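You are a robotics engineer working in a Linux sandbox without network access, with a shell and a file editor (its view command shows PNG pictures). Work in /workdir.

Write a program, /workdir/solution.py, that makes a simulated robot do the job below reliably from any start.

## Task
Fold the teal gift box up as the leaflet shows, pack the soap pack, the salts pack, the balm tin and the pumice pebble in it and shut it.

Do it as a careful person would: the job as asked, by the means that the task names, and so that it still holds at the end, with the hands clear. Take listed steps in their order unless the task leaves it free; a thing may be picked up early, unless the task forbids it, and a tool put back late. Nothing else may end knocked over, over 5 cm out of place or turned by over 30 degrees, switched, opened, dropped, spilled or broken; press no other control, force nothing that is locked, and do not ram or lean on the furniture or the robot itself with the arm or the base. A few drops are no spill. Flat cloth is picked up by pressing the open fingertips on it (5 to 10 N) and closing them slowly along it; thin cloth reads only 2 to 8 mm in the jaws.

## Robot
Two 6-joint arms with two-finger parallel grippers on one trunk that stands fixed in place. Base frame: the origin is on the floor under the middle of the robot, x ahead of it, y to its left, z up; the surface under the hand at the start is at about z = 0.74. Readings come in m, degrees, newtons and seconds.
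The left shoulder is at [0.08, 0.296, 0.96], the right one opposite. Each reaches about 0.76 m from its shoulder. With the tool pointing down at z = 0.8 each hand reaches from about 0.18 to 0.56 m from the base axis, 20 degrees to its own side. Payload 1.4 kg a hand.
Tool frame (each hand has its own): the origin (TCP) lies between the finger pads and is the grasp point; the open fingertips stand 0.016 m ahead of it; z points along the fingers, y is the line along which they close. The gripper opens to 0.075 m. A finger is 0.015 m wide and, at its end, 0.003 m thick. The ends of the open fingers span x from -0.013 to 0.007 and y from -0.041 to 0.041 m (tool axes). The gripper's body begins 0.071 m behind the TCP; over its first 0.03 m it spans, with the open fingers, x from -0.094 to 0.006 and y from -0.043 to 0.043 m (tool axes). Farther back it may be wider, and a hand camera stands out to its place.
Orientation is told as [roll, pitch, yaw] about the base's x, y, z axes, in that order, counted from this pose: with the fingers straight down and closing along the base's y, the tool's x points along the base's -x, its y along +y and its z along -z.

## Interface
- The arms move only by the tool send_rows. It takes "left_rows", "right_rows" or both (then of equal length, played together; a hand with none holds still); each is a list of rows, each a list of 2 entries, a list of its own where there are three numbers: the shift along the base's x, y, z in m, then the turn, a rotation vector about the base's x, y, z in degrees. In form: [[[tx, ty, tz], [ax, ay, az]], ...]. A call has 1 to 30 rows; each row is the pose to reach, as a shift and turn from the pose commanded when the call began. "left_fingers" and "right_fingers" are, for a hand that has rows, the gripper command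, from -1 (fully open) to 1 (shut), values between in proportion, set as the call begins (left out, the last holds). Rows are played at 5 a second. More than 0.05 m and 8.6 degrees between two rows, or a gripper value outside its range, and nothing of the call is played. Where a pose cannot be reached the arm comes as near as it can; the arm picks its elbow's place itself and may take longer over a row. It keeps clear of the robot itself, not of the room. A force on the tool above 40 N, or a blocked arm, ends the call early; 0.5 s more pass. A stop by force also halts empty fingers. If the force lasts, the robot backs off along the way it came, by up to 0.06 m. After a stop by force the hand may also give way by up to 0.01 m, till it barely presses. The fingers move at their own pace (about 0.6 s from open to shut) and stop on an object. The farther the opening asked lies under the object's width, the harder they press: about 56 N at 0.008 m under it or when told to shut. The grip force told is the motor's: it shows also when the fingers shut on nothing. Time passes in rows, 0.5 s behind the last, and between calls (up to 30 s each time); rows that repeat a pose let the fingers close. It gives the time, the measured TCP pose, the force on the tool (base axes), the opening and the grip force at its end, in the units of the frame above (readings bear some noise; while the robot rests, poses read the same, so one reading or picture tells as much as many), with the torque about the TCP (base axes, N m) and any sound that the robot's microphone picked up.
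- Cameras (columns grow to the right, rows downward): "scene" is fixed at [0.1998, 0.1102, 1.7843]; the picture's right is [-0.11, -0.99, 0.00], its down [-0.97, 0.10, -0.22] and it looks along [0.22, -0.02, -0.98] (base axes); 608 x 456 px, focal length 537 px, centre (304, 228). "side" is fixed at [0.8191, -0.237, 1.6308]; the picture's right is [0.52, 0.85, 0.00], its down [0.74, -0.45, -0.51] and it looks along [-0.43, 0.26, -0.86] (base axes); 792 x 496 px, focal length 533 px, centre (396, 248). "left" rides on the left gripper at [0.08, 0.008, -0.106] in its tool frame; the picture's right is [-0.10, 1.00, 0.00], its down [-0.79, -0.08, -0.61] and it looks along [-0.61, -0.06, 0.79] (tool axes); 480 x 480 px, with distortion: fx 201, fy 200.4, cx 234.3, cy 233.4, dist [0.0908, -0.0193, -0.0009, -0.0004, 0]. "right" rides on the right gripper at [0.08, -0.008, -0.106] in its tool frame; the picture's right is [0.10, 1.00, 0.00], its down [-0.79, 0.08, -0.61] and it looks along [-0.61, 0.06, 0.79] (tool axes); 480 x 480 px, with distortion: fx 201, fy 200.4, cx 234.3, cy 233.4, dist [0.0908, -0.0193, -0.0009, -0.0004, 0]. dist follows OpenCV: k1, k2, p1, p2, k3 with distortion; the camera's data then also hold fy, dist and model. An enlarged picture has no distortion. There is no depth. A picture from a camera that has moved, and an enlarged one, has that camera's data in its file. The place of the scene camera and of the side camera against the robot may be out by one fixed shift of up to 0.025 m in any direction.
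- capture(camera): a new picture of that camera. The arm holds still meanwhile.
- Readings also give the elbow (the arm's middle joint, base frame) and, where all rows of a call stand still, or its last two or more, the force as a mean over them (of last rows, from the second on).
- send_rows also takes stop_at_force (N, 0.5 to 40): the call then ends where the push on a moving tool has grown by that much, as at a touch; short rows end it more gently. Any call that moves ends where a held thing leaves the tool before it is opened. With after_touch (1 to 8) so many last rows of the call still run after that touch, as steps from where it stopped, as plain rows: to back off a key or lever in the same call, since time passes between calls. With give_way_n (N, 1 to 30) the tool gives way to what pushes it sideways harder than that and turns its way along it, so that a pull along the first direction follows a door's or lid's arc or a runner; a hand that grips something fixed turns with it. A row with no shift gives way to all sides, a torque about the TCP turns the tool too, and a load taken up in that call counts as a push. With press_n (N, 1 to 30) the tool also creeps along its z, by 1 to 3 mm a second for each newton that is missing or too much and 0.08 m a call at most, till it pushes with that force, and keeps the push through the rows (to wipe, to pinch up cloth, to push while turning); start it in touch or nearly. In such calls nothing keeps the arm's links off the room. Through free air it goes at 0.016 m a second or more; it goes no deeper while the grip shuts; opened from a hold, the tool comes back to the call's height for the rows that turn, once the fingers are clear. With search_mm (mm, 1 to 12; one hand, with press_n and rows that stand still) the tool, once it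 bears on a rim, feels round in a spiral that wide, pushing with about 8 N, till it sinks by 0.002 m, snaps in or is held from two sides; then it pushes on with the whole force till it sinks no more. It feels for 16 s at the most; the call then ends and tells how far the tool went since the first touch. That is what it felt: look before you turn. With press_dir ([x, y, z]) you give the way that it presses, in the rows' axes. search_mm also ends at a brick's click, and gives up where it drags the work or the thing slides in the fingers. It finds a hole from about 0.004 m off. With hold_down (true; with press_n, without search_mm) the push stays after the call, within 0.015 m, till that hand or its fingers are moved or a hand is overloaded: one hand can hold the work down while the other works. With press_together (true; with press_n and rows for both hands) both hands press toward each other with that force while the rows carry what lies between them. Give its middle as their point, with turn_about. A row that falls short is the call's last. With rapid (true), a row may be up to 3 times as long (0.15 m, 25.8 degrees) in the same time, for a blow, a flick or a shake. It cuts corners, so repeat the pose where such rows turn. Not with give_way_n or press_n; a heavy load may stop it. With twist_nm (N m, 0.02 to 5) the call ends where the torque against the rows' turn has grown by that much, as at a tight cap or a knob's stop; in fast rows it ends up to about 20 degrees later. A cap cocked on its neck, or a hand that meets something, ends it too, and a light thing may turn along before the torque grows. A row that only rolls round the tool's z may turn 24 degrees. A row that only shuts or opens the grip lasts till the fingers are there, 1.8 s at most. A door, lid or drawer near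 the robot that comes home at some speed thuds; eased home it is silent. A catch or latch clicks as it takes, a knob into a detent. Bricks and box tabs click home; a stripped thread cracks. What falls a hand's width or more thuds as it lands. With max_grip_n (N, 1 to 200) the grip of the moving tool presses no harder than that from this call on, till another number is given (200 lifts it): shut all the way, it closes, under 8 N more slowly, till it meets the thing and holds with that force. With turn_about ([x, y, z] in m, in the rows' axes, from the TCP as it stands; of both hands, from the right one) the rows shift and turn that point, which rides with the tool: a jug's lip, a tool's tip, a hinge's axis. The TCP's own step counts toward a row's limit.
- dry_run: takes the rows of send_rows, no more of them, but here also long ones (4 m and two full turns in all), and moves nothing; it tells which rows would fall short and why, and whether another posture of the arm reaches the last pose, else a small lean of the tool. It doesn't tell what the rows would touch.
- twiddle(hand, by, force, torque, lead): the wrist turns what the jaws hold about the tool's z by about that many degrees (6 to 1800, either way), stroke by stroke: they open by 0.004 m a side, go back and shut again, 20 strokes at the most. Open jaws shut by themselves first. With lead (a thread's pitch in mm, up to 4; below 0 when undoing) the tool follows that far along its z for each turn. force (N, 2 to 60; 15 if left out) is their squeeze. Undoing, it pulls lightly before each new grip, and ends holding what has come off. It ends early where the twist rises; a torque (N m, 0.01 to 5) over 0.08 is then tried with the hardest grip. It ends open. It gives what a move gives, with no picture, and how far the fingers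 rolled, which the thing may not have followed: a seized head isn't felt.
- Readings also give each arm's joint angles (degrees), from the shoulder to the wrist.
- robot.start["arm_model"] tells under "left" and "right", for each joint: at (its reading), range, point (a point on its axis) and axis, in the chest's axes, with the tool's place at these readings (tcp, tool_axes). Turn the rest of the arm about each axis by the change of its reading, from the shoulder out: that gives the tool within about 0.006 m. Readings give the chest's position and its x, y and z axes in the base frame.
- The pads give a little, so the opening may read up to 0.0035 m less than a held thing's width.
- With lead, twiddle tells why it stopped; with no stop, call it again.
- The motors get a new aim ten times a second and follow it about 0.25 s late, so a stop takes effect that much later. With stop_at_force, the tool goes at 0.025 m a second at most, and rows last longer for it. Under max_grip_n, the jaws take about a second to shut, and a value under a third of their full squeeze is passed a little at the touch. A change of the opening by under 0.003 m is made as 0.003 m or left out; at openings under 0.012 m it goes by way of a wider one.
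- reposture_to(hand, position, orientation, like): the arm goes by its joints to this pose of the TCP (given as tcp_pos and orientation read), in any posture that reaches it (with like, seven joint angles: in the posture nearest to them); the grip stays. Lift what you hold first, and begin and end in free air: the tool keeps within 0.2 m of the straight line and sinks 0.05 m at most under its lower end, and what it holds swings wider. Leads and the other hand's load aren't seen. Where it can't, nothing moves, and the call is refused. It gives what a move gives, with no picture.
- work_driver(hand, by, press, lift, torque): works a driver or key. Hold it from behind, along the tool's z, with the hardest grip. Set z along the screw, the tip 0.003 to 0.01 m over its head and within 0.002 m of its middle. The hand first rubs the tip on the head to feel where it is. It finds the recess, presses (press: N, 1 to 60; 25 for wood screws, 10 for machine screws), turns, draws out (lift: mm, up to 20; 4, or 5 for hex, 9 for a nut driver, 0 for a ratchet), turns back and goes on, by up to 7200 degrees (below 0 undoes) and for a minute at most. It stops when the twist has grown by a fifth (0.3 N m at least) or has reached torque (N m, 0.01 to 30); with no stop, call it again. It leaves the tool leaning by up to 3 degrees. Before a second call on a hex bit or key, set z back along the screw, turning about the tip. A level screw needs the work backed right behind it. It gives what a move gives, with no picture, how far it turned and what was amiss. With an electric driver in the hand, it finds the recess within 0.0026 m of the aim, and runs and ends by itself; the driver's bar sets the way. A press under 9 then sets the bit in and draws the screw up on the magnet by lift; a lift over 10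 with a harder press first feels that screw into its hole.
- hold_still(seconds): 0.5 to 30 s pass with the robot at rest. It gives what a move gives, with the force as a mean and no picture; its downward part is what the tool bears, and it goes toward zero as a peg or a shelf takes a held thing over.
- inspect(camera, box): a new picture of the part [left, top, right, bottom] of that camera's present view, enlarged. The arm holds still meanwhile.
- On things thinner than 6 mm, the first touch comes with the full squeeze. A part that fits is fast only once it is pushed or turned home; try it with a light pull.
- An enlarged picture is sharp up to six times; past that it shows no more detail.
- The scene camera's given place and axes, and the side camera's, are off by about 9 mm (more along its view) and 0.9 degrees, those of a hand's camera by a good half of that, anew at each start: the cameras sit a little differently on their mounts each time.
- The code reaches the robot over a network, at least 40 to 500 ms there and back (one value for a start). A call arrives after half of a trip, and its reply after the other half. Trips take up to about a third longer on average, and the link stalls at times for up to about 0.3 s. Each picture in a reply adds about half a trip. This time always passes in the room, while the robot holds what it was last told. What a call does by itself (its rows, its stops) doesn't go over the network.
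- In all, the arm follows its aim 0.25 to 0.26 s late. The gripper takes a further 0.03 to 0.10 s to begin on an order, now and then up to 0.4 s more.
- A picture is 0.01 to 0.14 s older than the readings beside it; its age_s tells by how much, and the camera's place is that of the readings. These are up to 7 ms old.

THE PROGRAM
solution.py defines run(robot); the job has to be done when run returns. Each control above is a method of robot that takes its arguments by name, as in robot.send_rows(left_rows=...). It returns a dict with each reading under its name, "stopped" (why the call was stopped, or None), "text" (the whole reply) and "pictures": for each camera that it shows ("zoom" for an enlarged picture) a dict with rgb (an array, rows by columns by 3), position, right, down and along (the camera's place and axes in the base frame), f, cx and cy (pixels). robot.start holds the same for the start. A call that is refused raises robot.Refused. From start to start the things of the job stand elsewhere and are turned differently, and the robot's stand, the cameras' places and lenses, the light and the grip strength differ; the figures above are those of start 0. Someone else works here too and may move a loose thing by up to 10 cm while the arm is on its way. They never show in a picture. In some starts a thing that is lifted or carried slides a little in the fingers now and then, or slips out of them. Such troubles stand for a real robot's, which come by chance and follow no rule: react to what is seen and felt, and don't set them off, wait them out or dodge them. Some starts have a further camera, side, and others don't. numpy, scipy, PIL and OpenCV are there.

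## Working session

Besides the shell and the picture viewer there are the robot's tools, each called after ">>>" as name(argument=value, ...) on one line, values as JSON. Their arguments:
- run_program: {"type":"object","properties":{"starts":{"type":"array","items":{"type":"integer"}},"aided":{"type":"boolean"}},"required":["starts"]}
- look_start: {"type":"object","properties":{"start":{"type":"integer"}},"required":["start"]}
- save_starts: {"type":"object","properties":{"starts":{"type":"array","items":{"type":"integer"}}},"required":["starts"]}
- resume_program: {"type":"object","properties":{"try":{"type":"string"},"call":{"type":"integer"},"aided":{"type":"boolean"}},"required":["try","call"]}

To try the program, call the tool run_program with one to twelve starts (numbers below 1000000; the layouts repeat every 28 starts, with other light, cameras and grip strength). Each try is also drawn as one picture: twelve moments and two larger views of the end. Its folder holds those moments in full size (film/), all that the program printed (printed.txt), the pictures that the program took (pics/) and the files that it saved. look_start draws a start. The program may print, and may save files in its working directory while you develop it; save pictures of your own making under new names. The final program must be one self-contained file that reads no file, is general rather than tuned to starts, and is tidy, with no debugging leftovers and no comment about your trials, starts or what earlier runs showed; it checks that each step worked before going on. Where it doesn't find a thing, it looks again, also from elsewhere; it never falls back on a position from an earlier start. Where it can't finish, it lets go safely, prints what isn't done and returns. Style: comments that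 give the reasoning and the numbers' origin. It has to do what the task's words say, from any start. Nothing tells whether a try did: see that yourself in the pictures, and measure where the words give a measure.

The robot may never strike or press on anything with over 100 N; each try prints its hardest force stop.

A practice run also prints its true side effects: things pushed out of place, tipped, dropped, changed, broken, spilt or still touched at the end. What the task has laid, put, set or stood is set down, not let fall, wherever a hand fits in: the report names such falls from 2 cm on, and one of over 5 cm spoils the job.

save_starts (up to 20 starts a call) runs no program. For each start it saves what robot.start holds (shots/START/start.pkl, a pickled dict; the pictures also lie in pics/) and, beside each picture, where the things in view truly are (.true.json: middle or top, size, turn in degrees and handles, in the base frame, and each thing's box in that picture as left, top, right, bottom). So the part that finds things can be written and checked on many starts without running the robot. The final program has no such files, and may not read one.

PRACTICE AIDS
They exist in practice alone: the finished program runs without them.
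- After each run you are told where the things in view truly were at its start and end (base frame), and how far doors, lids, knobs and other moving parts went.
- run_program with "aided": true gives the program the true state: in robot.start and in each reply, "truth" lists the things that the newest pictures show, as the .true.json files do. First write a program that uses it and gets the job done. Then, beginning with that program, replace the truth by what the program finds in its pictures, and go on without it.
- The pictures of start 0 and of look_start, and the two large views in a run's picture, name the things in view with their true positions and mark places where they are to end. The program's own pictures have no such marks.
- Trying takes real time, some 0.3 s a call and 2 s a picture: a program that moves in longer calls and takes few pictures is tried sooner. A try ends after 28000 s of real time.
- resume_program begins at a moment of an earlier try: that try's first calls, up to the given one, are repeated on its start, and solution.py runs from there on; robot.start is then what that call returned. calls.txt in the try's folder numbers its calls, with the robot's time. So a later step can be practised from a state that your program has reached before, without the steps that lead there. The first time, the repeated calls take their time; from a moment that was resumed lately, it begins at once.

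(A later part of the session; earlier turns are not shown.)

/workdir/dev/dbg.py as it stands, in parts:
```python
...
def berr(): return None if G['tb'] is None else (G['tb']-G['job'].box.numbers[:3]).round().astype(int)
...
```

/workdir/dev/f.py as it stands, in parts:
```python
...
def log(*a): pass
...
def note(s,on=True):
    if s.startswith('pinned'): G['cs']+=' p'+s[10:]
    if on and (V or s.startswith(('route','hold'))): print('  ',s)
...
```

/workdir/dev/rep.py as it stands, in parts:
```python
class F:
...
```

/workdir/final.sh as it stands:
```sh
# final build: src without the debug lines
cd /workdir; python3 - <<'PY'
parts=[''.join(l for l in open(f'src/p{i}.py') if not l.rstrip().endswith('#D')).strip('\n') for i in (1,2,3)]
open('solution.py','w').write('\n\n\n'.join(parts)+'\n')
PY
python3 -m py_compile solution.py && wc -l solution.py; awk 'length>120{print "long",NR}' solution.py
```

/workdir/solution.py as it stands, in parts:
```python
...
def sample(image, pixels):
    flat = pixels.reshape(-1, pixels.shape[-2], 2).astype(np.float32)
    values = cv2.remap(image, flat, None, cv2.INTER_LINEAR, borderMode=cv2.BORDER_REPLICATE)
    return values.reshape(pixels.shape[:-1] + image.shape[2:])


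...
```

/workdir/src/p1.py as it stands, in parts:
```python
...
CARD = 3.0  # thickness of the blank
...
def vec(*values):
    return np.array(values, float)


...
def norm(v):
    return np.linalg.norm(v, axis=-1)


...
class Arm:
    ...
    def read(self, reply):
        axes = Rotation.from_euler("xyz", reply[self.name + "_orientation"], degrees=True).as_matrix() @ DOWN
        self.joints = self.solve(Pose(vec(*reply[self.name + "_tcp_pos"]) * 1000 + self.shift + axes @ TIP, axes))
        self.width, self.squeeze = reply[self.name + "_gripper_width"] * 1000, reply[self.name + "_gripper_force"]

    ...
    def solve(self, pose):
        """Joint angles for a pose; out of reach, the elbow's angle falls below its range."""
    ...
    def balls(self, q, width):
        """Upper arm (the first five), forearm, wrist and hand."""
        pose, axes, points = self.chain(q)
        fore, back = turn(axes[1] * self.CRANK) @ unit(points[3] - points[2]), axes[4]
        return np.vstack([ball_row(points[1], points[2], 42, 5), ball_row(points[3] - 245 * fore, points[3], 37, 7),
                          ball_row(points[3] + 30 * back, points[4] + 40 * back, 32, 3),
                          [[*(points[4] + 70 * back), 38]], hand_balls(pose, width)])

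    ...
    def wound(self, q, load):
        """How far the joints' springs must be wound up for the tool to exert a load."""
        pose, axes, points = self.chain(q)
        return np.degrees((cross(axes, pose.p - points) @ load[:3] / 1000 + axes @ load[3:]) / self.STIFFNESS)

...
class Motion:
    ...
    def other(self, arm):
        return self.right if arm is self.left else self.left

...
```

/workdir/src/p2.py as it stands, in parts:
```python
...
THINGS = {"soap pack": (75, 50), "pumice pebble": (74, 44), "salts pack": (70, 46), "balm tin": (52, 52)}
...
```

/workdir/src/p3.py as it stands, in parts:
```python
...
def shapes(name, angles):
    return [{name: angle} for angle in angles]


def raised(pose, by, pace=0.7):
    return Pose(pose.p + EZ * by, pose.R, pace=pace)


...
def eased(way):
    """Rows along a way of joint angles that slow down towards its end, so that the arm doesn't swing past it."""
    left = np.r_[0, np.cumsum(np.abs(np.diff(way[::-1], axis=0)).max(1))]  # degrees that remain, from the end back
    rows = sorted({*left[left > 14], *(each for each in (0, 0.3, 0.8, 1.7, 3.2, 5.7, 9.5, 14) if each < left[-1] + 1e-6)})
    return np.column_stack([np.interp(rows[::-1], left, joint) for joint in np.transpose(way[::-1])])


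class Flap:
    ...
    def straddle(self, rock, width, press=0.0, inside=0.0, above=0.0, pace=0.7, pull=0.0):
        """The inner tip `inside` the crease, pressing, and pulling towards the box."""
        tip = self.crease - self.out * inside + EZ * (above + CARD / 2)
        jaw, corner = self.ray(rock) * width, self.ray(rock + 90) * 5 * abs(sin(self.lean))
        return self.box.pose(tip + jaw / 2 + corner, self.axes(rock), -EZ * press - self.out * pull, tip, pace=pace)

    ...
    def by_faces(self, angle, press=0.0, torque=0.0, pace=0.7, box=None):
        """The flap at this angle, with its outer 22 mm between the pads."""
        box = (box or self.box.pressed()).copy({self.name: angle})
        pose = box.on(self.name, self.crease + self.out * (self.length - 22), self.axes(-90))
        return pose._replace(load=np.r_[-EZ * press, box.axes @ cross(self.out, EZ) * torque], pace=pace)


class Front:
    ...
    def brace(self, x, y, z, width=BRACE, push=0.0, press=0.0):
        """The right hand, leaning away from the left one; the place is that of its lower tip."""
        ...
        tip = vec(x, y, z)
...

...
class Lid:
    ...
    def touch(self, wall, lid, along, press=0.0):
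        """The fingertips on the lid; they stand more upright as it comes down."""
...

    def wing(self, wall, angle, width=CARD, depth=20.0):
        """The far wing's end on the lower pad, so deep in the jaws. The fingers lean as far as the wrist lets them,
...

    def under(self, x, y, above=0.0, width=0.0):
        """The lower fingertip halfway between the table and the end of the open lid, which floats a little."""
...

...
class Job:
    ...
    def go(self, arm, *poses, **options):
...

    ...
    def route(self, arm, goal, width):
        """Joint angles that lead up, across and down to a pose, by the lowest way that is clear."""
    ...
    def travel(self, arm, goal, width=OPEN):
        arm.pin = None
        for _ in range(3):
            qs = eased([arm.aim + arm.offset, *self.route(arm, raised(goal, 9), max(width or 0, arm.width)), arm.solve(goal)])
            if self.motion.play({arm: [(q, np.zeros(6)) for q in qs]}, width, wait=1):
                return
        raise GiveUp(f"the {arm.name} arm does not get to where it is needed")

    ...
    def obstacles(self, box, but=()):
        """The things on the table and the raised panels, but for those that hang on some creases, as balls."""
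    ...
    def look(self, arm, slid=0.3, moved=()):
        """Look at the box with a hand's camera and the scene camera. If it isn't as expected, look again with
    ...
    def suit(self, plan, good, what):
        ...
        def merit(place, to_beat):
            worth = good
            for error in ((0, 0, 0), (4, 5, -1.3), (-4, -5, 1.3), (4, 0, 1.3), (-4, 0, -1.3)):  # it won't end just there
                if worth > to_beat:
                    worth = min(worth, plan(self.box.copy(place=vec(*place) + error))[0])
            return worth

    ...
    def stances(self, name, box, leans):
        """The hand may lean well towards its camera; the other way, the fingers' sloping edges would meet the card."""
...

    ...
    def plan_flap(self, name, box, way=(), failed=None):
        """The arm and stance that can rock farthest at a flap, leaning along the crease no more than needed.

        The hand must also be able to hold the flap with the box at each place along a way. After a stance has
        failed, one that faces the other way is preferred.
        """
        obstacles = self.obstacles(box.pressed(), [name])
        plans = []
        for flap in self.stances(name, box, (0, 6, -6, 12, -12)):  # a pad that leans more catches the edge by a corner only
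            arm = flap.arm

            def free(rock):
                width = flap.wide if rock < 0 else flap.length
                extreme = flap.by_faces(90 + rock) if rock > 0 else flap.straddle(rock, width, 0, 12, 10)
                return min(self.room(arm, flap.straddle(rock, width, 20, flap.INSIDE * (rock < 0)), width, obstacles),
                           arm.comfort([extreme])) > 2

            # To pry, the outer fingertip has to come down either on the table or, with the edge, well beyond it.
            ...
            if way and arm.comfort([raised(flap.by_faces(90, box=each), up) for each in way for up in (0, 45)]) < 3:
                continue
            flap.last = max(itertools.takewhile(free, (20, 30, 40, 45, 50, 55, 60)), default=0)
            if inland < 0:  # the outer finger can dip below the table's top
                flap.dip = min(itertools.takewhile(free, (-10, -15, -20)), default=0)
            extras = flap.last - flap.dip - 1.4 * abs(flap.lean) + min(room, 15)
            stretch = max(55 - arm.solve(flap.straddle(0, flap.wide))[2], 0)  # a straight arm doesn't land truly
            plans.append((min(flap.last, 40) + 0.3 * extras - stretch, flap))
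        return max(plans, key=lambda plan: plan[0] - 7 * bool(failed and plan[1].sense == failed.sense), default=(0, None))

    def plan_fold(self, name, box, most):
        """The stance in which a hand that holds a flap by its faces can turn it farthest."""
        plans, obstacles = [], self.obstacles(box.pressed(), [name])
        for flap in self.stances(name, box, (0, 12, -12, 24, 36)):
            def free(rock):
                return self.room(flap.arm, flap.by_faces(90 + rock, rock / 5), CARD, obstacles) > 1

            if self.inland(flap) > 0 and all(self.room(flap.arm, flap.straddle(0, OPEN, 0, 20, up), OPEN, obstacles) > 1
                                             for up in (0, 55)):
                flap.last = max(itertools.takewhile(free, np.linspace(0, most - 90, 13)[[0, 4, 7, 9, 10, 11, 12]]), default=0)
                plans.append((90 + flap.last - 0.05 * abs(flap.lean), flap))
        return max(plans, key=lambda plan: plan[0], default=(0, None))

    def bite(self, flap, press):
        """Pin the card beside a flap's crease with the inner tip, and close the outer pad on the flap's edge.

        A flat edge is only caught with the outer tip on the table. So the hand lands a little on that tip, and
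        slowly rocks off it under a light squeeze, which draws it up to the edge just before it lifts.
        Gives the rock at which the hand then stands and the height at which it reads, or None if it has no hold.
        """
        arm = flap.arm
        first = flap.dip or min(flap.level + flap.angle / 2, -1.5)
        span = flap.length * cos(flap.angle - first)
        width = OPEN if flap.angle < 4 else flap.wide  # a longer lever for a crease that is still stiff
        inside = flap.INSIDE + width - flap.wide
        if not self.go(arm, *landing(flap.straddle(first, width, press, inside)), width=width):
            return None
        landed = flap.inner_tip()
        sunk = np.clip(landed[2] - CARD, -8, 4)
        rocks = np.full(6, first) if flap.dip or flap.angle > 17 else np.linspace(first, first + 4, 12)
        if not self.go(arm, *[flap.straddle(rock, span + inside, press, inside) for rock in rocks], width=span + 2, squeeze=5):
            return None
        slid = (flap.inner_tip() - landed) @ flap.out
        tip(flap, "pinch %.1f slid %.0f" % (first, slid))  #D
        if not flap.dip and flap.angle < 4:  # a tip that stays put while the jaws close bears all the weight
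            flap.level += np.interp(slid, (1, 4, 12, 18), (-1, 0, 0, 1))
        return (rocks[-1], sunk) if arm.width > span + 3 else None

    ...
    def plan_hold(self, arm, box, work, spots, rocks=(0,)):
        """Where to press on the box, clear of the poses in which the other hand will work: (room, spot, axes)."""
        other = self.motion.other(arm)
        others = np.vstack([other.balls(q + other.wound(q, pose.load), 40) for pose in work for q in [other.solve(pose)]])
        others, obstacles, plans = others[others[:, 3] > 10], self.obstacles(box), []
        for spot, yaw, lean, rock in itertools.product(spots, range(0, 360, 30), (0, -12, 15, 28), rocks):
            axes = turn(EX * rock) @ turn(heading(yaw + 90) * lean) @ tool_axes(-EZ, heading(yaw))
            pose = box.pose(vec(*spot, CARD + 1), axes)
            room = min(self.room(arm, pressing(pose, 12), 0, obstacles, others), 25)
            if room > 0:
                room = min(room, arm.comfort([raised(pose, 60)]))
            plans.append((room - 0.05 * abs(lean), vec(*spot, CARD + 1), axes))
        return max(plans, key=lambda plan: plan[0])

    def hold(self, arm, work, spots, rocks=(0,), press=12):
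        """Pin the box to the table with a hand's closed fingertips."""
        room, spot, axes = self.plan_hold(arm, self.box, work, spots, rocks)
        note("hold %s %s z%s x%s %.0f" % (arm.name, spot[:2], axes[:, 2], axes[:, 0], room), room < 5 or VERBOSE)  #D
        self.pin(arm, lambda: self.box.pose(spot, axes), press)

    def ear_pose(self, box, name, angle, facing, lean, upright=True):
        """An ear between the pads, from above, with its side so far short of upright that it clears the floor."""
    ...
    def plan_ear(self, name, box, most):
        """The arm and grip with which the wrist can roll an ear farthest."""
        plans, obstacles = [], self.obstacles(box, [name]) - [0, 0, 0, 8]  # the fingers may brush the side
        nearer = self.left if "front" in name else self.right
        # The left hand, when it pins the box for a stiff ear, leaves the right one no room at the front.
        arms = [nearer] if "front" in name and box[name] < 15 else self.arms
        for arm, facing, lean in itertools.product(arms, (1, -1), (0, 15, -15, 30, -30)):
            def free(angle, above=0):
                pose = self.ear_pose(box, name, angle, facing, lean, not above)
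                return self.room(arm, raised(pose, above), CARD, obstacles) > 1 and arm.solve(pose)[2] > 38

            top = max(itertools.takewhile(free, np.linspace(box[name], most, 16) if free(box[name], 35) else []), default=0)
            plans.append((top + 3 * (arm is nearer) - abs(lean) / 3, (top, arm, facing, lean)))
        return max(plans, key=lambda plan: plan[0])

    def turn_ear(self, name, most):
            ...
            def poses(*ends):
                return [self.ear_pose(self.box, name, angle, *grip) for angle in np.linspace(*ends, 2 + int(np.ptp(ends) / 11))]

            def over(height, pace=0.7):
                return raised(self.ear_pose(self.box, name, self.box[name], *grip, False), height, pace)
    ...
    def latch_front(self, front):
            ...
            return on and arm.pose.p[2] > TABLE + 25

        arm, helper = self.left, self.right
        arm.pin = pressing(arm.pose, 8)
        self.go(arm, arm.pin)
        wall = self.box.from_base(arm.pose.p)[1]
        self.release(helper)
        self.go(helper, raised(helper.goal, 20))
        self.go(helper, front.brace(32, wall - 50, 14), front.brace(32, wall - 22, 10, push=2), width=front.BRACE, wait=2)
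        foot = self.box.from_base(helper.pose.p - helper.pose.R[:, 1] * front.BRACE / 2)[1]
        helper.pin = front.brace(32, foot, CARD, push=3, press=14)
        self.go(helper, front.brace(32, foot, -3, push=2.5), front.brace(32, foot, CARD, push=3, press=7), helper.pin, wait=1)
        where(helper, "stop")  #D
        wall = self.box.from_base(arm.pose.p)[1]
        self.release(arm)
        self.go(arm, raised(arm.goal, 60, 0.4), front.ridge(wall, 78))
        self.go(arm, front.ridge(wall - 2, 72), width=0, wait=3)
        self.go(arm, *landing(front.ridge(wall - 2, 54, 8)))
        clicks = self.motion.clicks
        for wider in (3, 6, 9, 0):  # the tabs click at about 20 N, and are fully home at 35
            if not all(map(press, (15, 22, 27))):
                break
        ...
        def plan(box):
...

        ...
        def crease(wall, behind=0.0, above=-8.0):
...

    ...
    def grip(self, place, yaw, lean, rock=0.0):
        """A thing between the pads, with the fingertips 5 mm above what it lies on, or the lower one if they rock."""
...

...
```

```bash
cd /workdir && sed -n 871,1300p src/p3.py | grep -v '#D$'
```

```text
    def lift_lid(self, top):
        """Swing back wall and lid up as one by the lid flap, while the left hand pins the box, and lower them again:
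        the wall can't stay up before the lid is shut."""
        def way(box):
            return [flap.by_faces(90 - top * part, box=box.copy({"back wall": top * part, "lid": 0}))
                    for part in np.linspace(0, 1, 12)]

        def plan(box):
            work = way(box)[::-5]
            return min(self.right.comfort(work), self.plan_hold(self.left, box, work, *ON_FLOOR)[0]), work

        self.start_flap("lid flap")
        flap = Flap(self.box, "lid flap", self.right, 0, 1, 28)  # only a leaning wrist gets that high
        self.hold(self.left, self.suit(plan, 2, "lid"), *ON_FLOOR)
        self.seize(flap)
        self.go(self.right, *way(self.box), wait=5)
        self.go(self.right, *way(self.box)[::-1], wait=2)
        self.let_go(flap, range(10, 64, 3), shapes("back wall", range(0, 40, 2)))

    def twist_wing(self):
        """Start the far wing, whose short edge a stroke of the stretched arm often loses. With the lid floating and
        the box pinned, the jaws can take its end by the faces instead, and roll."""
        arm, lid, wide = self.right, Lid(self.box), 44
        obstacles, others = self.obstacles(self.box, ["lid"]), self.left.present_balls()
        work = lid.under(119, -325, 45, wide), lid.under(119, -315, 8, wide), lid.wing(lid.SLANT, 0), lid.wing(lid.SLANT, 66)
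        if not self.left.pin or min(self.room(arm, pose, wide, obstacles, others) for pose in work) < 0:
            return
        for lower in (0, 4, 7):  # the lower finger may have passed over the wing
            self.approach(arm, lambda: lid.under(119, -325, 45, wide), wide)
            if not self.left.pin:
                return
            self.sink(arm, lid.under(119, -320, 30, wide), lid.under(119, -315, 10, wide))
            self.go(arm, lid.under(119, -315, -lower, wide), lid.under(119, -310, -lower, wide), wait=1)
            self.go(arm, lid.under(119, -283, -lower / 2, wide))
            self.go(arm, *[lid.wing(wall, 0, wide) for wall in np.linspace(14, lid.SLANT, 4)])
            self.go(arm, lid.wing(lid.SLANT, 0, 14), width=14, wait=2)
            if self.clamp(arm, lid.wing(lid.SLANT, 0)):
                break
            self.go(arm, lid.wing(lid.SLANT, 0, wide, -35), width=wide)
        else:
            return
        self.go(arm, *[lid.wing(lid.SLANT, angle) for angle in range(11, 67, 11)], wait=3)
        self.go(arm, lid.wing(lid.SLANT, 33))
        self.go(arm, *[lid.wing(wall, 33, 24) for wall in np.linspace(lid.SLANT, 8, 4)], width=24)
        self.go(arm, lid.wing(5, 33, 24, -25), raised(lid.wing(5, 33, 24, -35), 30))
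        self.look(arm, 5, [shapes("back wall", range(0, 30, 2)), shapes("far wing", range(0, 46, 3))])

    def fold_wing(self, name):
        if name == "far wing":
            self.twist_wing()
            self.release(self.left)
        self.flatten(name, 87)

    def plan_shut(self, box):
        """The box must also stand clear of the things before they are packed, for they'd shift if it were carried."""
        lid = Lid(box)
        right = [lid.ramp(8), lid.ramp(60), lid.ramp(90), lid.touch(90, 28, 150), lid.touch(90, 90, 90, 8)]
        left = [lid.wall(0), lid.wall(50), lid.horn(60, 8), lid.horn(30)]
        return min(self.right.comfort(right), self.left.comfort(left), self.berth(box) / 2 - 10), lid

    def raise_lid(self, lid, lower):
        """While the left hand holds the box, the right one slips under the lid's end and lifts it past upright."""
        arm, helper = self.right, self.left
        self.park(arm)
        self.approach(helper, lambda: lid.wall(45), 36)
        self.sink(helper, lid.wall(35), lid.wall(5))
        self.go(helper, lid.wall(0), width=0, squeeze=30, wait=3)
        helper.pin = pressing(lid.wall(0), 5)
        self.approach(arm, lambda: lid.under(0, -345, 55), 0)
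        self.sink(arm, lid.under(0, -335, 35), lid.under(0, -335, 10))
        self.go(arm, lid.under(0, -335, -lower), lid.under(0, -328, -lower), wait=1)
        self.go(arm, lid.under(0, -300, -lower / 2), wait=1)
        self.go(arm, *map(lid.ramp, range(13, 91, 7)))
        self.go(arm, *[lid.touch(90, angle, 150) for angle in (7, 14, 21, 28, 28, 12)])
        self.release(helper)
        self.go(helper, lid.wall(45))
        self.lay_horn(lid)
        self.go(arm, *[lid.touch(96, angle, 85) for angle in range(11, 60, 6)])

    def lay_horn(self, lid):
        """The left fingers press on the front wall, so that the box doesn't slide away under the right hand's push."""
        self.sink(self.left, raised(lid.horn(60), 40), raised(lid.horn(60), 18), width=0)
        self.left.pin = lid.horn(60, 8)
        self.go(self.left, *landing(self.left.pin), wait=1)

    def straighten_back(self, lid):
        """Under a lid that has sprung open, the back wall is pushed upright first, or the wings would meet the ears."""
        def crease(wall, behind=0.0, above=-8.0):
            pose = lid.touch(wall, angle, 0)
            return pose._replace(p=pose.p + self.box.axes @ vec(0, -behind, above))

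        angle = self.box["lid"]
        self.approach(self.left, lambda: raised(lid.horn(60), 50), 0)
        self.lay_horn(lid)
        self.approach(self.right, lambda: crease(self.box["back wall"], 45, 30), 0)
        self.go(self.right, crease(self.box["back wall"], 20), crease(100), lid.touch(100, angle, 15), lid.touch(98, angle + 5, 85))

    def tuck_flap(self, lid):
        """With the lid ajar, the left fingers lever its flap in past the front wall, and the right hand presses till
        the flap's edge slides down their back. If it doesn't, the lid is let up again, so as not to bend the flap."""
        arm, helper = self.right, self.left
        self.go(arm, lid.touch(96, 59, 85), lid.touch(96, 64, 85), wait=1)
        self.go(helper, lid.horn(45, 7), lid.horn(30, 5))
        for rock, angle, press in ((22, 72, 2), (16, 78, 5), (13, 78, 8), (12, 78, 11), (11, 78, 15)):
            helper.pin = lid.horn(rock, 3)
            self.motion.move({arm: [lid.touch(94, angle, 85, press)], helper: [helper.pin]}, wait=2)
            if arm.pose.p[2] < lid.point(90, 79, 85)[2]:
                helper.pin = None
                self.go(helper, lid.horn(25), raised(lid.horn(30, back=20), 3, 0.2), lid.horn(35, back=60))
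                return True
        self.go(arm, lid.touch(96, 64, 85), lid.touch(96, 53, 85))
        self.release(helper)
        self.go(helper, lid.horn(50))
        self.lay_horn(lid)
        return False

    def shut(self):
        """Shut the lid. What keeps it down is its flap, which springs against the front wall's inside."""
        arm, lid = self.right, Lid(self.box)
        for lower in (0, 4, 7):  # the fingers may have passed over the lid's end
            if self.box["back wall"] + self.box["lid"] < 70:
                self.raise_lid(lid, lower)
            else:
                self.straighten_back(lid)
            if any(self.tuck_flap(lid) for _ in range(2)):
                self.go(arm, lid.touch(100, 82, 90, 6), wait=2)
                self.park(self.left)
                self.dwell()
            self.stand_clear()
            self.dwell()
            if self.sight.sees_lid_down():
                return
            self.box["back wall"] = self.box["lid"] = 45  # about where they spring back to
            rests = itertools.product(range(5, 90, 7), range(0, 80, 7))
            self.look(None, 10, [[{"back wall": a, "lid": b} for a, b in rests], shapes("lid flap", range(30, 100, 6))])
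        raise GiveUp("the lid does not stay shut")

    # ------------------------------------------------------------------------------------------ packing

    def grip(self, place, yaw, lean, rock=0.0):
        """A thing between the pads, with the fingertips 5 mm above what it lies on, or the lower one if they rock."""
        axes = turn(EZ * yaw) @ turn(EX * rock) @ turn(EY * lean) @ tool_axes(-EZ, EX)
        return Pose(place + EZ * (12 + 30 * abs(sin(rock))) + axes @ vec(4, 0, 7), axes)

    def opening(self, name, thing):
        """In the box, the jaws have less room."""
        return THINGS[name][1] + 15 if self.margin(name, thing) > -30 else OPEN

    def margin(self, name, thing):
        """By how much a thing keeps within its own quarter of the floor, and clear of the lid's wings and flap."""
        length, width = THINGS[name]
        yaw = 0 if length == width else thing.yaw - self.box.numbers[2]
        half = np.abs(turn(EZ * yaw)[:2, :2]) @ (length, width) / 2
        middle = self.box.from_base(thing.place)[:2] * np.sign(SPOTS[name])
        return min(*(middle - half + 1), *((89, 72) - middle - half))

    def plan_pack(self, name):
        """Which arm takes a thing across its width, how, and which way round it sets it down: (merit, plan).

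        To reach far, the hand leans along the thing. It may also rock across it and stand askew a little, as
        the thing lines up with the closing pads.
        """
        plans, thing, spot = [], self.things[name], self.box.to_base(vec(*SPOTS[name], CARD))
        obstacles, card = self.obstacles(self.box, [name]), self.obstacles(self.box, THINGS)
        ways = list(itertools.product(*((range(0, 360, 30), (0,), (0,)) if name == "balm tin" else
                                        ((0, 180), (0, 18, -18), (0, 10, -10)))))
        for arm, lean in itertools.product(self.arms, (0, 15, 30, 42)):
            def room(pose, width, balls, enough):
                spare = min(self.room(arm, pose, width, balls) + 5, arm.comfort([raised(pose, 75)]), enough)
                return spare - 0.3 * max(50 - arm.solve(pose)[2], 0)  # a straight arm doesn't land truly

            here, take, rock = max((room(self.grip(thing.place, yaw, lean, rock), self.opening(name, thing), obstacles, 8)
                                    - abs(skew) / 5 - abs(rock) / 5, yaw, rock)
                                   for way, skew, rock in ways for yaw in [thing.yaw + way + skew])
            there, put = max((room(self.grip(spot, yaw, lean), THINGS[name][1] + 10, card, 3), yaw)
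                             for yaw in self.box.numbers[2] + vec(0, 180))
            plans.append((here + there - 0.1 * lean - 0.002 * norm(thing.place - arm.base), (arm, lean, take, rock, put)))
        return max(plans, key=lambda plan: plan[0])

    def pick(self, name, thing):
        """Take a thing, after finding it again from above: it may have been moved. Gives the plan, or None."""
        arm, lean, yaw, rock, put = self.plan_pack(name)[1]
        self.travel(arm, raised(self.grip(thing.place, yaw, lean, rock), 80))
        view = self.sight.take(arm.name)
        arm.trim()
        self.sight.update([view])
        found = likeliest(self.sightings(view, thing.place[:2], (130, 130)), self.expected)
        near = [each for each in found.values() if norm(each.place - thing.place) < 22]
        self.expected.pop(name, None)
        if not near:  # the scene camera's word will do, if it still sees the thing there
            self.survey()
            near = [each for each in self.things.values() if norm(each.place - thing.place) < 6]
            if not near:
                return None
            self.travel(arm, raised(self.grip(thing.place, yaw, lean, rock), 70))
        if name != "balm tin":
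            yaw += (near[0].yaw - thing.yaw + 90) % 180 - 90
        pose = self.grip(vec(*near[0].place[:2], thing.place[2]), yaw, lean, rock)
        self.sink(arm, raised(pose, 55), raised(pose, 30), width=self.opening(name, thing))
        self.go(arm, raised(pose, 24, 0.1), raised(pose, 0, 0.2), wait=1)
        if arm.pose.p[2] < pose.p[2] + 10:  # else a finger stands on something
            self.go(arm, pose, width=0, squeeze=GENTLE, wait=6)
        return arm, lean, put

    def holds_thing(self, arm):
        return arm.width > THING_HEIGHT - 6 and arm.squeeze > GENTLE / 3

    def bring(self, name, arm, lean, yaw):
        """Carry a thing to its spot, as low as what lies between allows. True if it is felt to reach the floor."""
        def spot(aside=0.0):
            return self.grip(self.box.to_base(vec(*SPOTS[name], CARD) * vec(1 + aside, 1, 1)), yaw, lean)

        obstacles, start, poses = self.obstacles(self.box, [name]), arm.goal, []
        for part in np.linspace(0, 1, 16):  # the wrist turns the way round that its joints can go
            axes = arm.chain(arm.solve(start) * (1 - part) + arm.solve(spot()) * part)[0].R
            place = start.p + (spot().p - start.p) * part
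            near = obstacles[norm(obstacles[:, :2] - place[:2]) < 85]
            top = max((near[:, 2] + near[:, 3]).max(initial=0), TABLE)
            poses.append(Pose(vec(*place[:2], top + 18), self.grip(place, atan2(axes[1, 0], axes[0, 0]), lean).R))
        if not (self.go(arm, *poses, wait=1) and self.holds_thing(arm) and self.look(None, 2)):
            return False
        for aside in (0, 0.2, 0.4):  # a thing that has slid in the jaws may come down on its neighbour
            self.sink(arm, raised(spot(aside), 52, 0.3), raised(spot(aside), 30))
            self.go(arm, raised(spot(aside), 24, 0.1), raised(spot(aside), -2, 0.12), wait=1)
            if not self.holds_thing(arm):
                break
            if arm.pose.p[2] < spot().p[2] + 14:
                self.expected[name] = spot().p
                return True
        return False

    def pack(self, name):
        """Move a thing into the box. If it doesn't get there and is still held, it goes back to where it lay."""
        plan = self.pick(name, self.things[name])
        if plan is None:
            return
        arm, start = plan[0], plan[0].goal
        self.laid.discard(name)
        try:
            if self.holds_thing(arm) and self.bring(name, *plan):
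                self.laid.add(name)
        finally:
            if self.holds_thing(arm) and name not in self.laid:
                self.travel(arm, raised(start, 40), None)
                self.go(arm, raised(start, -2, 0.15), wait=1)
            self.go(arm, raised(arm.pose, 0), width=min(max(arm.width, THINGS[name][1]) + 10, OPEN), wait=2)
            self.go(arm, raised(arm.goal, 30, 0.3), raised(arm.goal, 60))

    def look_around(self):
        """Look for the missing things with the hands' cameras, and failing that, under the lid."""
        known = len(self.things)
        for arm in self.arms:
            for x, y in ((270, 480), (420, 340), (400, 130)):
                self.travel(arm, Pose(vec(x, y * arm.side, 920), DOWN))
                sightings = self.sightings(self.sight.take(arm.name), arm.pose.p[:2], (260, 240))
                self.things = likeliest([*self.things.items(), *sightings], self.expected)
            self.park(arm)
        if len(self.things) == known and self.box.origin[1] < 130 and not self.laid:
            self.carry(self.box.numbers[:3] + vec(0, 45, 0))
            self.survey()

    def pack_all(self):
        """Set each thing down in the box, and again if it then lies in the way of another or of the lid."""
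        tries, carries = dict.fromkeys(THINGS, 0), 0
        for _ in range(16):
            self.survey()
            packed = self.laid - {name for name, thing in self.things.items()
                                  if self.margin(name, thing) < -min(1 + 2 * tries[name], 8)}
            if len(packed) == len(THINGS):
                return
            if not set(self.things) - packed or len(self.things) < len(THINGS) and not any(tries.values()) and not carries:
                self.look_around()
            if carries < 3 and self.plan_shut(self.box)[0] < (-8 if packed else 6):
                carries += 1
                self.suit(self.plan_shut, 8, "lid")
                continue
            merits = {name: self.plan_pack(name)[0] for name in self.things if name not in packed}
            name = max((name for name in merits if merits[name] > -45), default=None,  # the others are out of reach
                       key=lambda name: merits[name] + 30 * (self.things[name].place[2] > TABLE) - 8 * tries[name])
            if name:
                tries[name] += 1
                self.pack(name)
        raise GiveUp("not packed: " + ", ".join(sorted(set(THINGS) - packed)))

    # ---------------------------------------------------------------------------------------- all of it

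    def steps(self):
        """The leaflet's steps. Each crease is folded to the angle from which it springs back to where it is wanted:
        sides and ears to upright, the wings a little past it so that they clear the sides, and the lid flap short
        of it so that it grips."""
        ends = "far", "near"
        return [("find the blank", self.find_blank),
                ("find the things", self.survey),
                # The wrist swings low over the far side as it folds the near one.
                *[(f"fold the {end} side up", self.fold_flap, end + " side", 148, 80) for end in ends[::-1]],
                *[(f"turn the {end} front ear in", self.turn_ear, end + " front ear", 146) for end in ends],
                *[(f"turn the {end} back ear in", self.turn_ear, end + " back ear", 157) for end in ends],
                ("crease the inner wall", self.fold_flap, "inner wall", 150, 72),
                ("roll the front wall into its slots", self.roll_front),
                ("fold the back wall up", self.lift_lid, 88),
                *[(f"fold the lid's {end} wing", self.fold_wing, end + " wing") for end in ends],
                ("fold the lid flap", self.fold_flap, "lid flap", 120, 54),
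                ("pack the four things", self.pack_all),
                ("shut the lid", self.shut)]


def run(robot):
    job = Job(robot)
    steps, setbacks = job.steps(), 0
    while steps and setbacks < 4:
        words, step, *details = steps[0]
        try:
            step(*details)
            del steps[0]
        except Exception as trouble:  # whatever it is, the hands let go and stand clear before the step is begun anew
            print(f"Could not {words}: {trouble}.")
            setbacks += 1
            with contextlib.suppress(GiveUp, robot.Refused):
                job.stand_clear()
    print(f"Not done: {'; '.join(step[0] for step in steps)}." if steps else "The box is folded, packed and shut.")
```

```bash
cd /workdir && cp src/p3.py bak/p3_096a.py && awk 'length>120 && !/#D$/{print FILENAME":"FNR": "$0}' src/p*.py | cut -c1-60; cat dev/rep.py; cat > /tmp/e.py <<'EOF'
exec(open('/workdir/dev/rep.py').read()); rep=F('p3')
rep("""    rows = sorted({*left[left > 14], *(each for each in (0, 0.3, 0.8, 1.7, 3.2, 5.7, 9.5, 14) if each < left[-1] + 1e-6)})
""","""    slow = vec(0, 0.3, 0.8, 1.7, 3.2, 5.7, 9.5, 14)
    rows = sorted({*left[left > slow[-1]], *slow[slow < left[-1] + 1e-6]})
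""")
rep("""            qs = eased([arm.aim + arm.offset, *self.route(arm, raised(goal, 9), max(width or 0, arm.width)), arm.solve(goal)])
""","""            way = self.route(arm, raised(goal, 9), max(width or 0, arm.width))
            qs = eased([arm.aim + arm.offset, *way, arm.solve(goal)])
""")
rep("""            worth = good
            for error in ((0, 0, 0), (4, 5, -1.3), (-4, -5, 1.3), (4, 0, 1.3), (-4, 0, -1.3)):  # it won't end just there
""","""            \"\"\"The least merit around a place, as the box won't end just there.\"\"\"
            worth = good
            for error in ((0, 0, 0), (4, 5, -1.3), (-4, -5, 1.3), (4, 0, 1.3), (-4, 0, -1.3)):
""")
rep("""        for flap in self.stances(name, box, (0, 6, -6, 12, -12)):  # a pad that leans more catches the edge by a corner only
""","""        for flap in self.stances(name, box, (0, 6, -6, 12, -12)):  # leaning more, only the pad's corner meets the edge
""")
rep("""        return max(plans, key=lambda plan: plan[0] - 7 * bool(failed and plan[1].sense == failed.sense), default=(0, None))
""","""        return max(plans, default=(0, None),
                   key=lambda plan: plan[0] - 7 * bool(failed and plan[1].sense == failed.sense))
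""")
rep("""                flap.last = max(itertools.takewhile(free, np.linspace(0, most - 90, 13)[[0, 4, 7, 9, 10, 11, 12]]), default=0)
""","""                flap.last = max(itertools.takewhile(free, vec(0, 4, 7, 9, 10, 11, 12) / 12 * (most - 90)), default=0)
""")
rep("""        if not self.go(arm, *[flap.straddle(rock, span + inside, press, inside) for rock in rocks], width=span + 2, squeeze=5):
""","""        poses = [flap.straddle(rock, span + inside, press, inside) for rock in rocks]
        if not self.go(arm, *poses, width=span + 2, squeeze=5):
""")
rep("""        others = np.vstack([other.balls(q + other.wound(q, pose.load), 40) for pose in work for q in [other.solve(pose)]])
""","""        others = np.vstack([other.balls(q + other.wound(q, pose.load), 40)
                            for pose in work for q in [other.solve(pose)]])
""")
rep("""            top = max(itertools.takewhile(free, np.linspace(box[name], most, 16) if free(box[name], 35) else []), default=0)
""","""            angles = np.linspace(box[name], most, 16) if free(box[name], 35) else []
            top = max(itertools.takewhile(free, angles), default=0)
""")
rep("""                return [self.ear_pose(self.box, name, angle, *grip) for angle in np.linspace(*ends, 2 + int(np.ptp(ends) / 11))]
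""","""                return [self.ear_pose(self.box, name, angle, *grip)
                        for angle in np.linspace(*ends, 2 + int(np.ptp(ends) / 11))]
""")
rep("""        self.go(helper, front.brace(32, wall - 50, 14), front.brace(32, wall - 22, 10, push=2), width=front.BRACE, wait=2)
""","""        self.go(helper, front.brace(32, wall - 50, 14), front.brace(32, wall - 22, 10, push=2),
                width=front.BRACE, wait=2)
""")
rep("""        self.go(helper, front.brace(32, foot, -3, push=2.5), front.brace(32, foot, CARD, push=3, press=7), helper.pin, wait=1)
""","""        self.go(helper, front.brace(32, foot, -3, push=2.5), front.brace(32, foot, CARD, push=3, press=7), helper.pin,
                wait=1)
""")
rep("""        work = lid.under(119, -325, 45, wide), lid.under(119, -315, 8, wide), lid.wing(lid.SLANT, 0), lid.wing(lid.SLANT, 66)
""","""        work = [lid.under(119, -325, 45, wide), lid.under(119, -315, 8, wide),
                lid.wing(lid.SLANT, 0), lid.wing(lid.SLANT, 66)]
""")
rep("""        self.go(self.right, crease(self.box["back wall"], 20), crease(100), lid.touch(100, angle, 15), lid.touch(98, angle + 5, 85))
""","""        self.go(self.right, crease(self.box["back wall"], 20), crease(100),
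                lid.touch(100, angle, 15), lid.touch(98, angle + 5, 85))
""")
rep("""            here, take, rock = max((room(self.grip(thing.place, yaw, lean, rock), self.opening(name, thing), obstacles, 8)
""","""            here, take, rock = max((room(self.grip(thing.place, yaw, lean, rock), opening, obstacles, 8)
""")
rep("""        obstacles, card = self.obstacles(self.box, [name]), self.obstacles(self.box, THINGS)
""","""        obstacles, card = self.obstacles(self.box, [name]), self.obstacles(self.box, THINGS)
        opening = self.opening(name, thing)
""")
rep("""            plans.append((here + there - 0.1 * lean - 0.002 * norm(thing.place - arm.base), (arm, lean, take, rock, put)))
""","""            merit = here + there - 0.1 * lean - 0.002 * norm(thing.place - arm.base)
            plans.append((merit, (arm, lean, take, rock, put)))
""")
rep("""            if not set(self.things) - packed or len(self.things) < len(THINGS) and not any(tries.values()) and not carries:
""","""            first = not any(tries.values()) and not carries
            if not set(self.things) - packed or first and len(self.things) < len(THINGS):
""")
rep("""        \"\"\"Pin the box to the table with a hand's closed fingertips.\"\"\"
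        room, spot, axes = self.plan_hold(arm, self.box, work, spots, rocks)
""","""        \"\"\"Pin the box at whichever of some spots leaves the other hand most room for its work.\"\"\"
        _, spot, axes = self.plan_hold(arm, self.box, work, spots, rocks)
        room = _  #D
""")
EOF
python3 /tmp/e.py; grep -n -A3 'there = self.look' src/p3.py | cut -c1-130; awk 'length>120 && !/#D$/{print FILENAME":"FNR": "$0}' src/p*.py
```

```text
src/p2.py:508:         self.vote, self.rgb = sample(view.vot
src/p3.py:32:     rows = sorted({*left[left > 14], *(each fo
src/p3.py:250:             qs = eased([arm.aim + arm.offset,
src/p3.py:387:             for error in ((0, 0, 0), (4, 5, -
src/p3.py:453:         for flap in self.stances(name, box, (
src/p3.py:478:         return max(plans, key=lambda plan: pl
src/p3.py:489:                 flap.last = max(itertools.tak
src/p3.py:510:         if not self.go(arm, *[flap.straddle(r
src/p3.py:617:             self.go(flap.arm, *[flap.by_faces
src/p3.py:666:         others = np.vstack([other.balls(q + o
src/p3.py:703:             top = max(itertools.takewhile(fre
src/p3.py:717:                 return [self.ear_pose(self.bo
src/p3.py:819:         self.go(helper, front.brace(32, wall 
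src/p3.py:822:         self.go(helper, front.brace(32, foot,
src/p3.py:896:         work = lid.under(119, -325, 45, wide)
src/p3.py:978:         self.go(self.right, crease(self.box["
src/p3.py:1062:             here, take, rock = max((room(sel
src/p3.py:1067:             plans.append((here + there - 0.1
src/p3.py:1167:             if not set(self.things) - packed
class F:
    def __init__(s,p): s.p='/workdir/src/%s.py'%p; s.s=open(s.p).read()
    def __call__(s,a,b):
        assert s.s.count(a)==1,(s.s.count(a),a)
        s.s=s.s.replace(a,b); open(s.p,'w').write(s.s)
    def between(s,a,b,new):
        i=s.s.index(a); k=s.s.index(b,i) if b else len(s.s); s.s=s.s[:i]+new+s.s[k:]; open(s.p,'w').write(s.s)
430:            there = self.look(None, 10, [shapes(flap.name, [88])])
431-            note("carried %s to %s B%s" % (self.box.numbers[:3], np.round(place), berr()))  #D
432-            if not there:
433-                return
--
610:        there = self.look(flap.arm, 8, [*moved, shapes(flap.name, angles), *ears])
611-        note("free B%s" % berr())  #D
612-        return there
613-
src/p2.py:508:         self.vote, self.rgb = sample(view.vote, pixels), cv2.GaussianBlur(np.log(sample(view.rgb, pixels) + 25), (0, 0), 0.7)
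src/p3.py:622:             self.go(flap.arm, *[flap.by_faces(angle, np.interp(angle, (130, 145), (2, 12)) if "side" in name else 8, 0.15)
```

```bash
cd /workdir && grep -n 'let_go(' src/p3.py | cut -c1-100; cat > /tmp/e.py <<'EOF'
exec(open('/workdir/dev/rep.py').read()); rep=F('p3')
rep("""            self.go(flap.arm, *[flap.by_faces(angle, np.interp(angle, (130, 145), (2, 12)) if "side" in name else 8, 0.15)
""","""            presses = (2, 12) if "side" in name else (8, 8)
            self.go(flap.arm, *[flap.by_faces(angle, np.interp(angle, (130, 145), presses), 0.15)
""")
rep("""            there = self.look(None, 10, [shapes(flap.name, [88])])
            note("carried %s to %s B%s" % (self.box.numbers[:3], np.round(place), berr()))  #D
            if not there:
                return
""","""            if not self.look(None, 10, [shapes(flap.name, [88])]):
                return
            note("carried %s to %s B%s" % (self.box.numbers[:3], np.round(place), berr()))  #D
""")
rep("""        there = self.look(flap.arm, 8, [*moved, shapes(flap.name, angles), *ears])
        note("free B%s" % berr())  #D
        return there
""","""        self.look(flap.arm, 8, [*moved, shapes(flap.name, angles), *ears])
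        note("free B%s" % berr())  #D
""")
rep=F('p2')
rep("""        self.vote, self.rgb = sample(view.vote, pixels), cv2.GaussianBlur(np.log(sample(view.rgb, pixels) + 25), (0, 0), 0.7)
""","""        self.vote = sample(view.vote, pixels)
        self.rgb = cv2.GaussianBlur(np.log(sample(view.rgb, pixels) + 25), (0, 0), 0.7)
""")
EOF
python3 /tmp/e.py; ./final.sh; python3 dev/lint.py; (export OPENBLAS_NUM_THREADS=1; python3 dev/f.py 9 2>&1 | tail -3 | cut -c1-200)
```

```text
434:        self.let_go(flap, rest + np.arange(-15, 16, 3))
603:            self.let_go(flap, range(0, int(flap.steep), 3))
606:    def let_go(self, flap, angles=range(36, 64, 3), *moved):
628:            self.let_go(flap, (90 + flap.last) * np.linspace(0.42, 0.62, 11))
900:        self.let_go(flap, range(10, 64, 3), shapes("back wall", range(0, 40, 2)))
2047 solution.py
unused global run
unused def run
9 ok 294.0 [434.  50.  -6.] T830  near side[406  50 -13] far side[406  50   0] front wall[406  50  -6] R[406  50  -6] near wing[434  50  -6]
```

```bash
cd /workdir && sed -i 's/def let_go(self, flap, angles=range(36, 64, 3), \*moved):/def let_go(self, flap, angles, *moved):/' src/p3.py && ./final.sh && cp solution.py bak/solution_096.py
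```

```text
2047 solution.py
```

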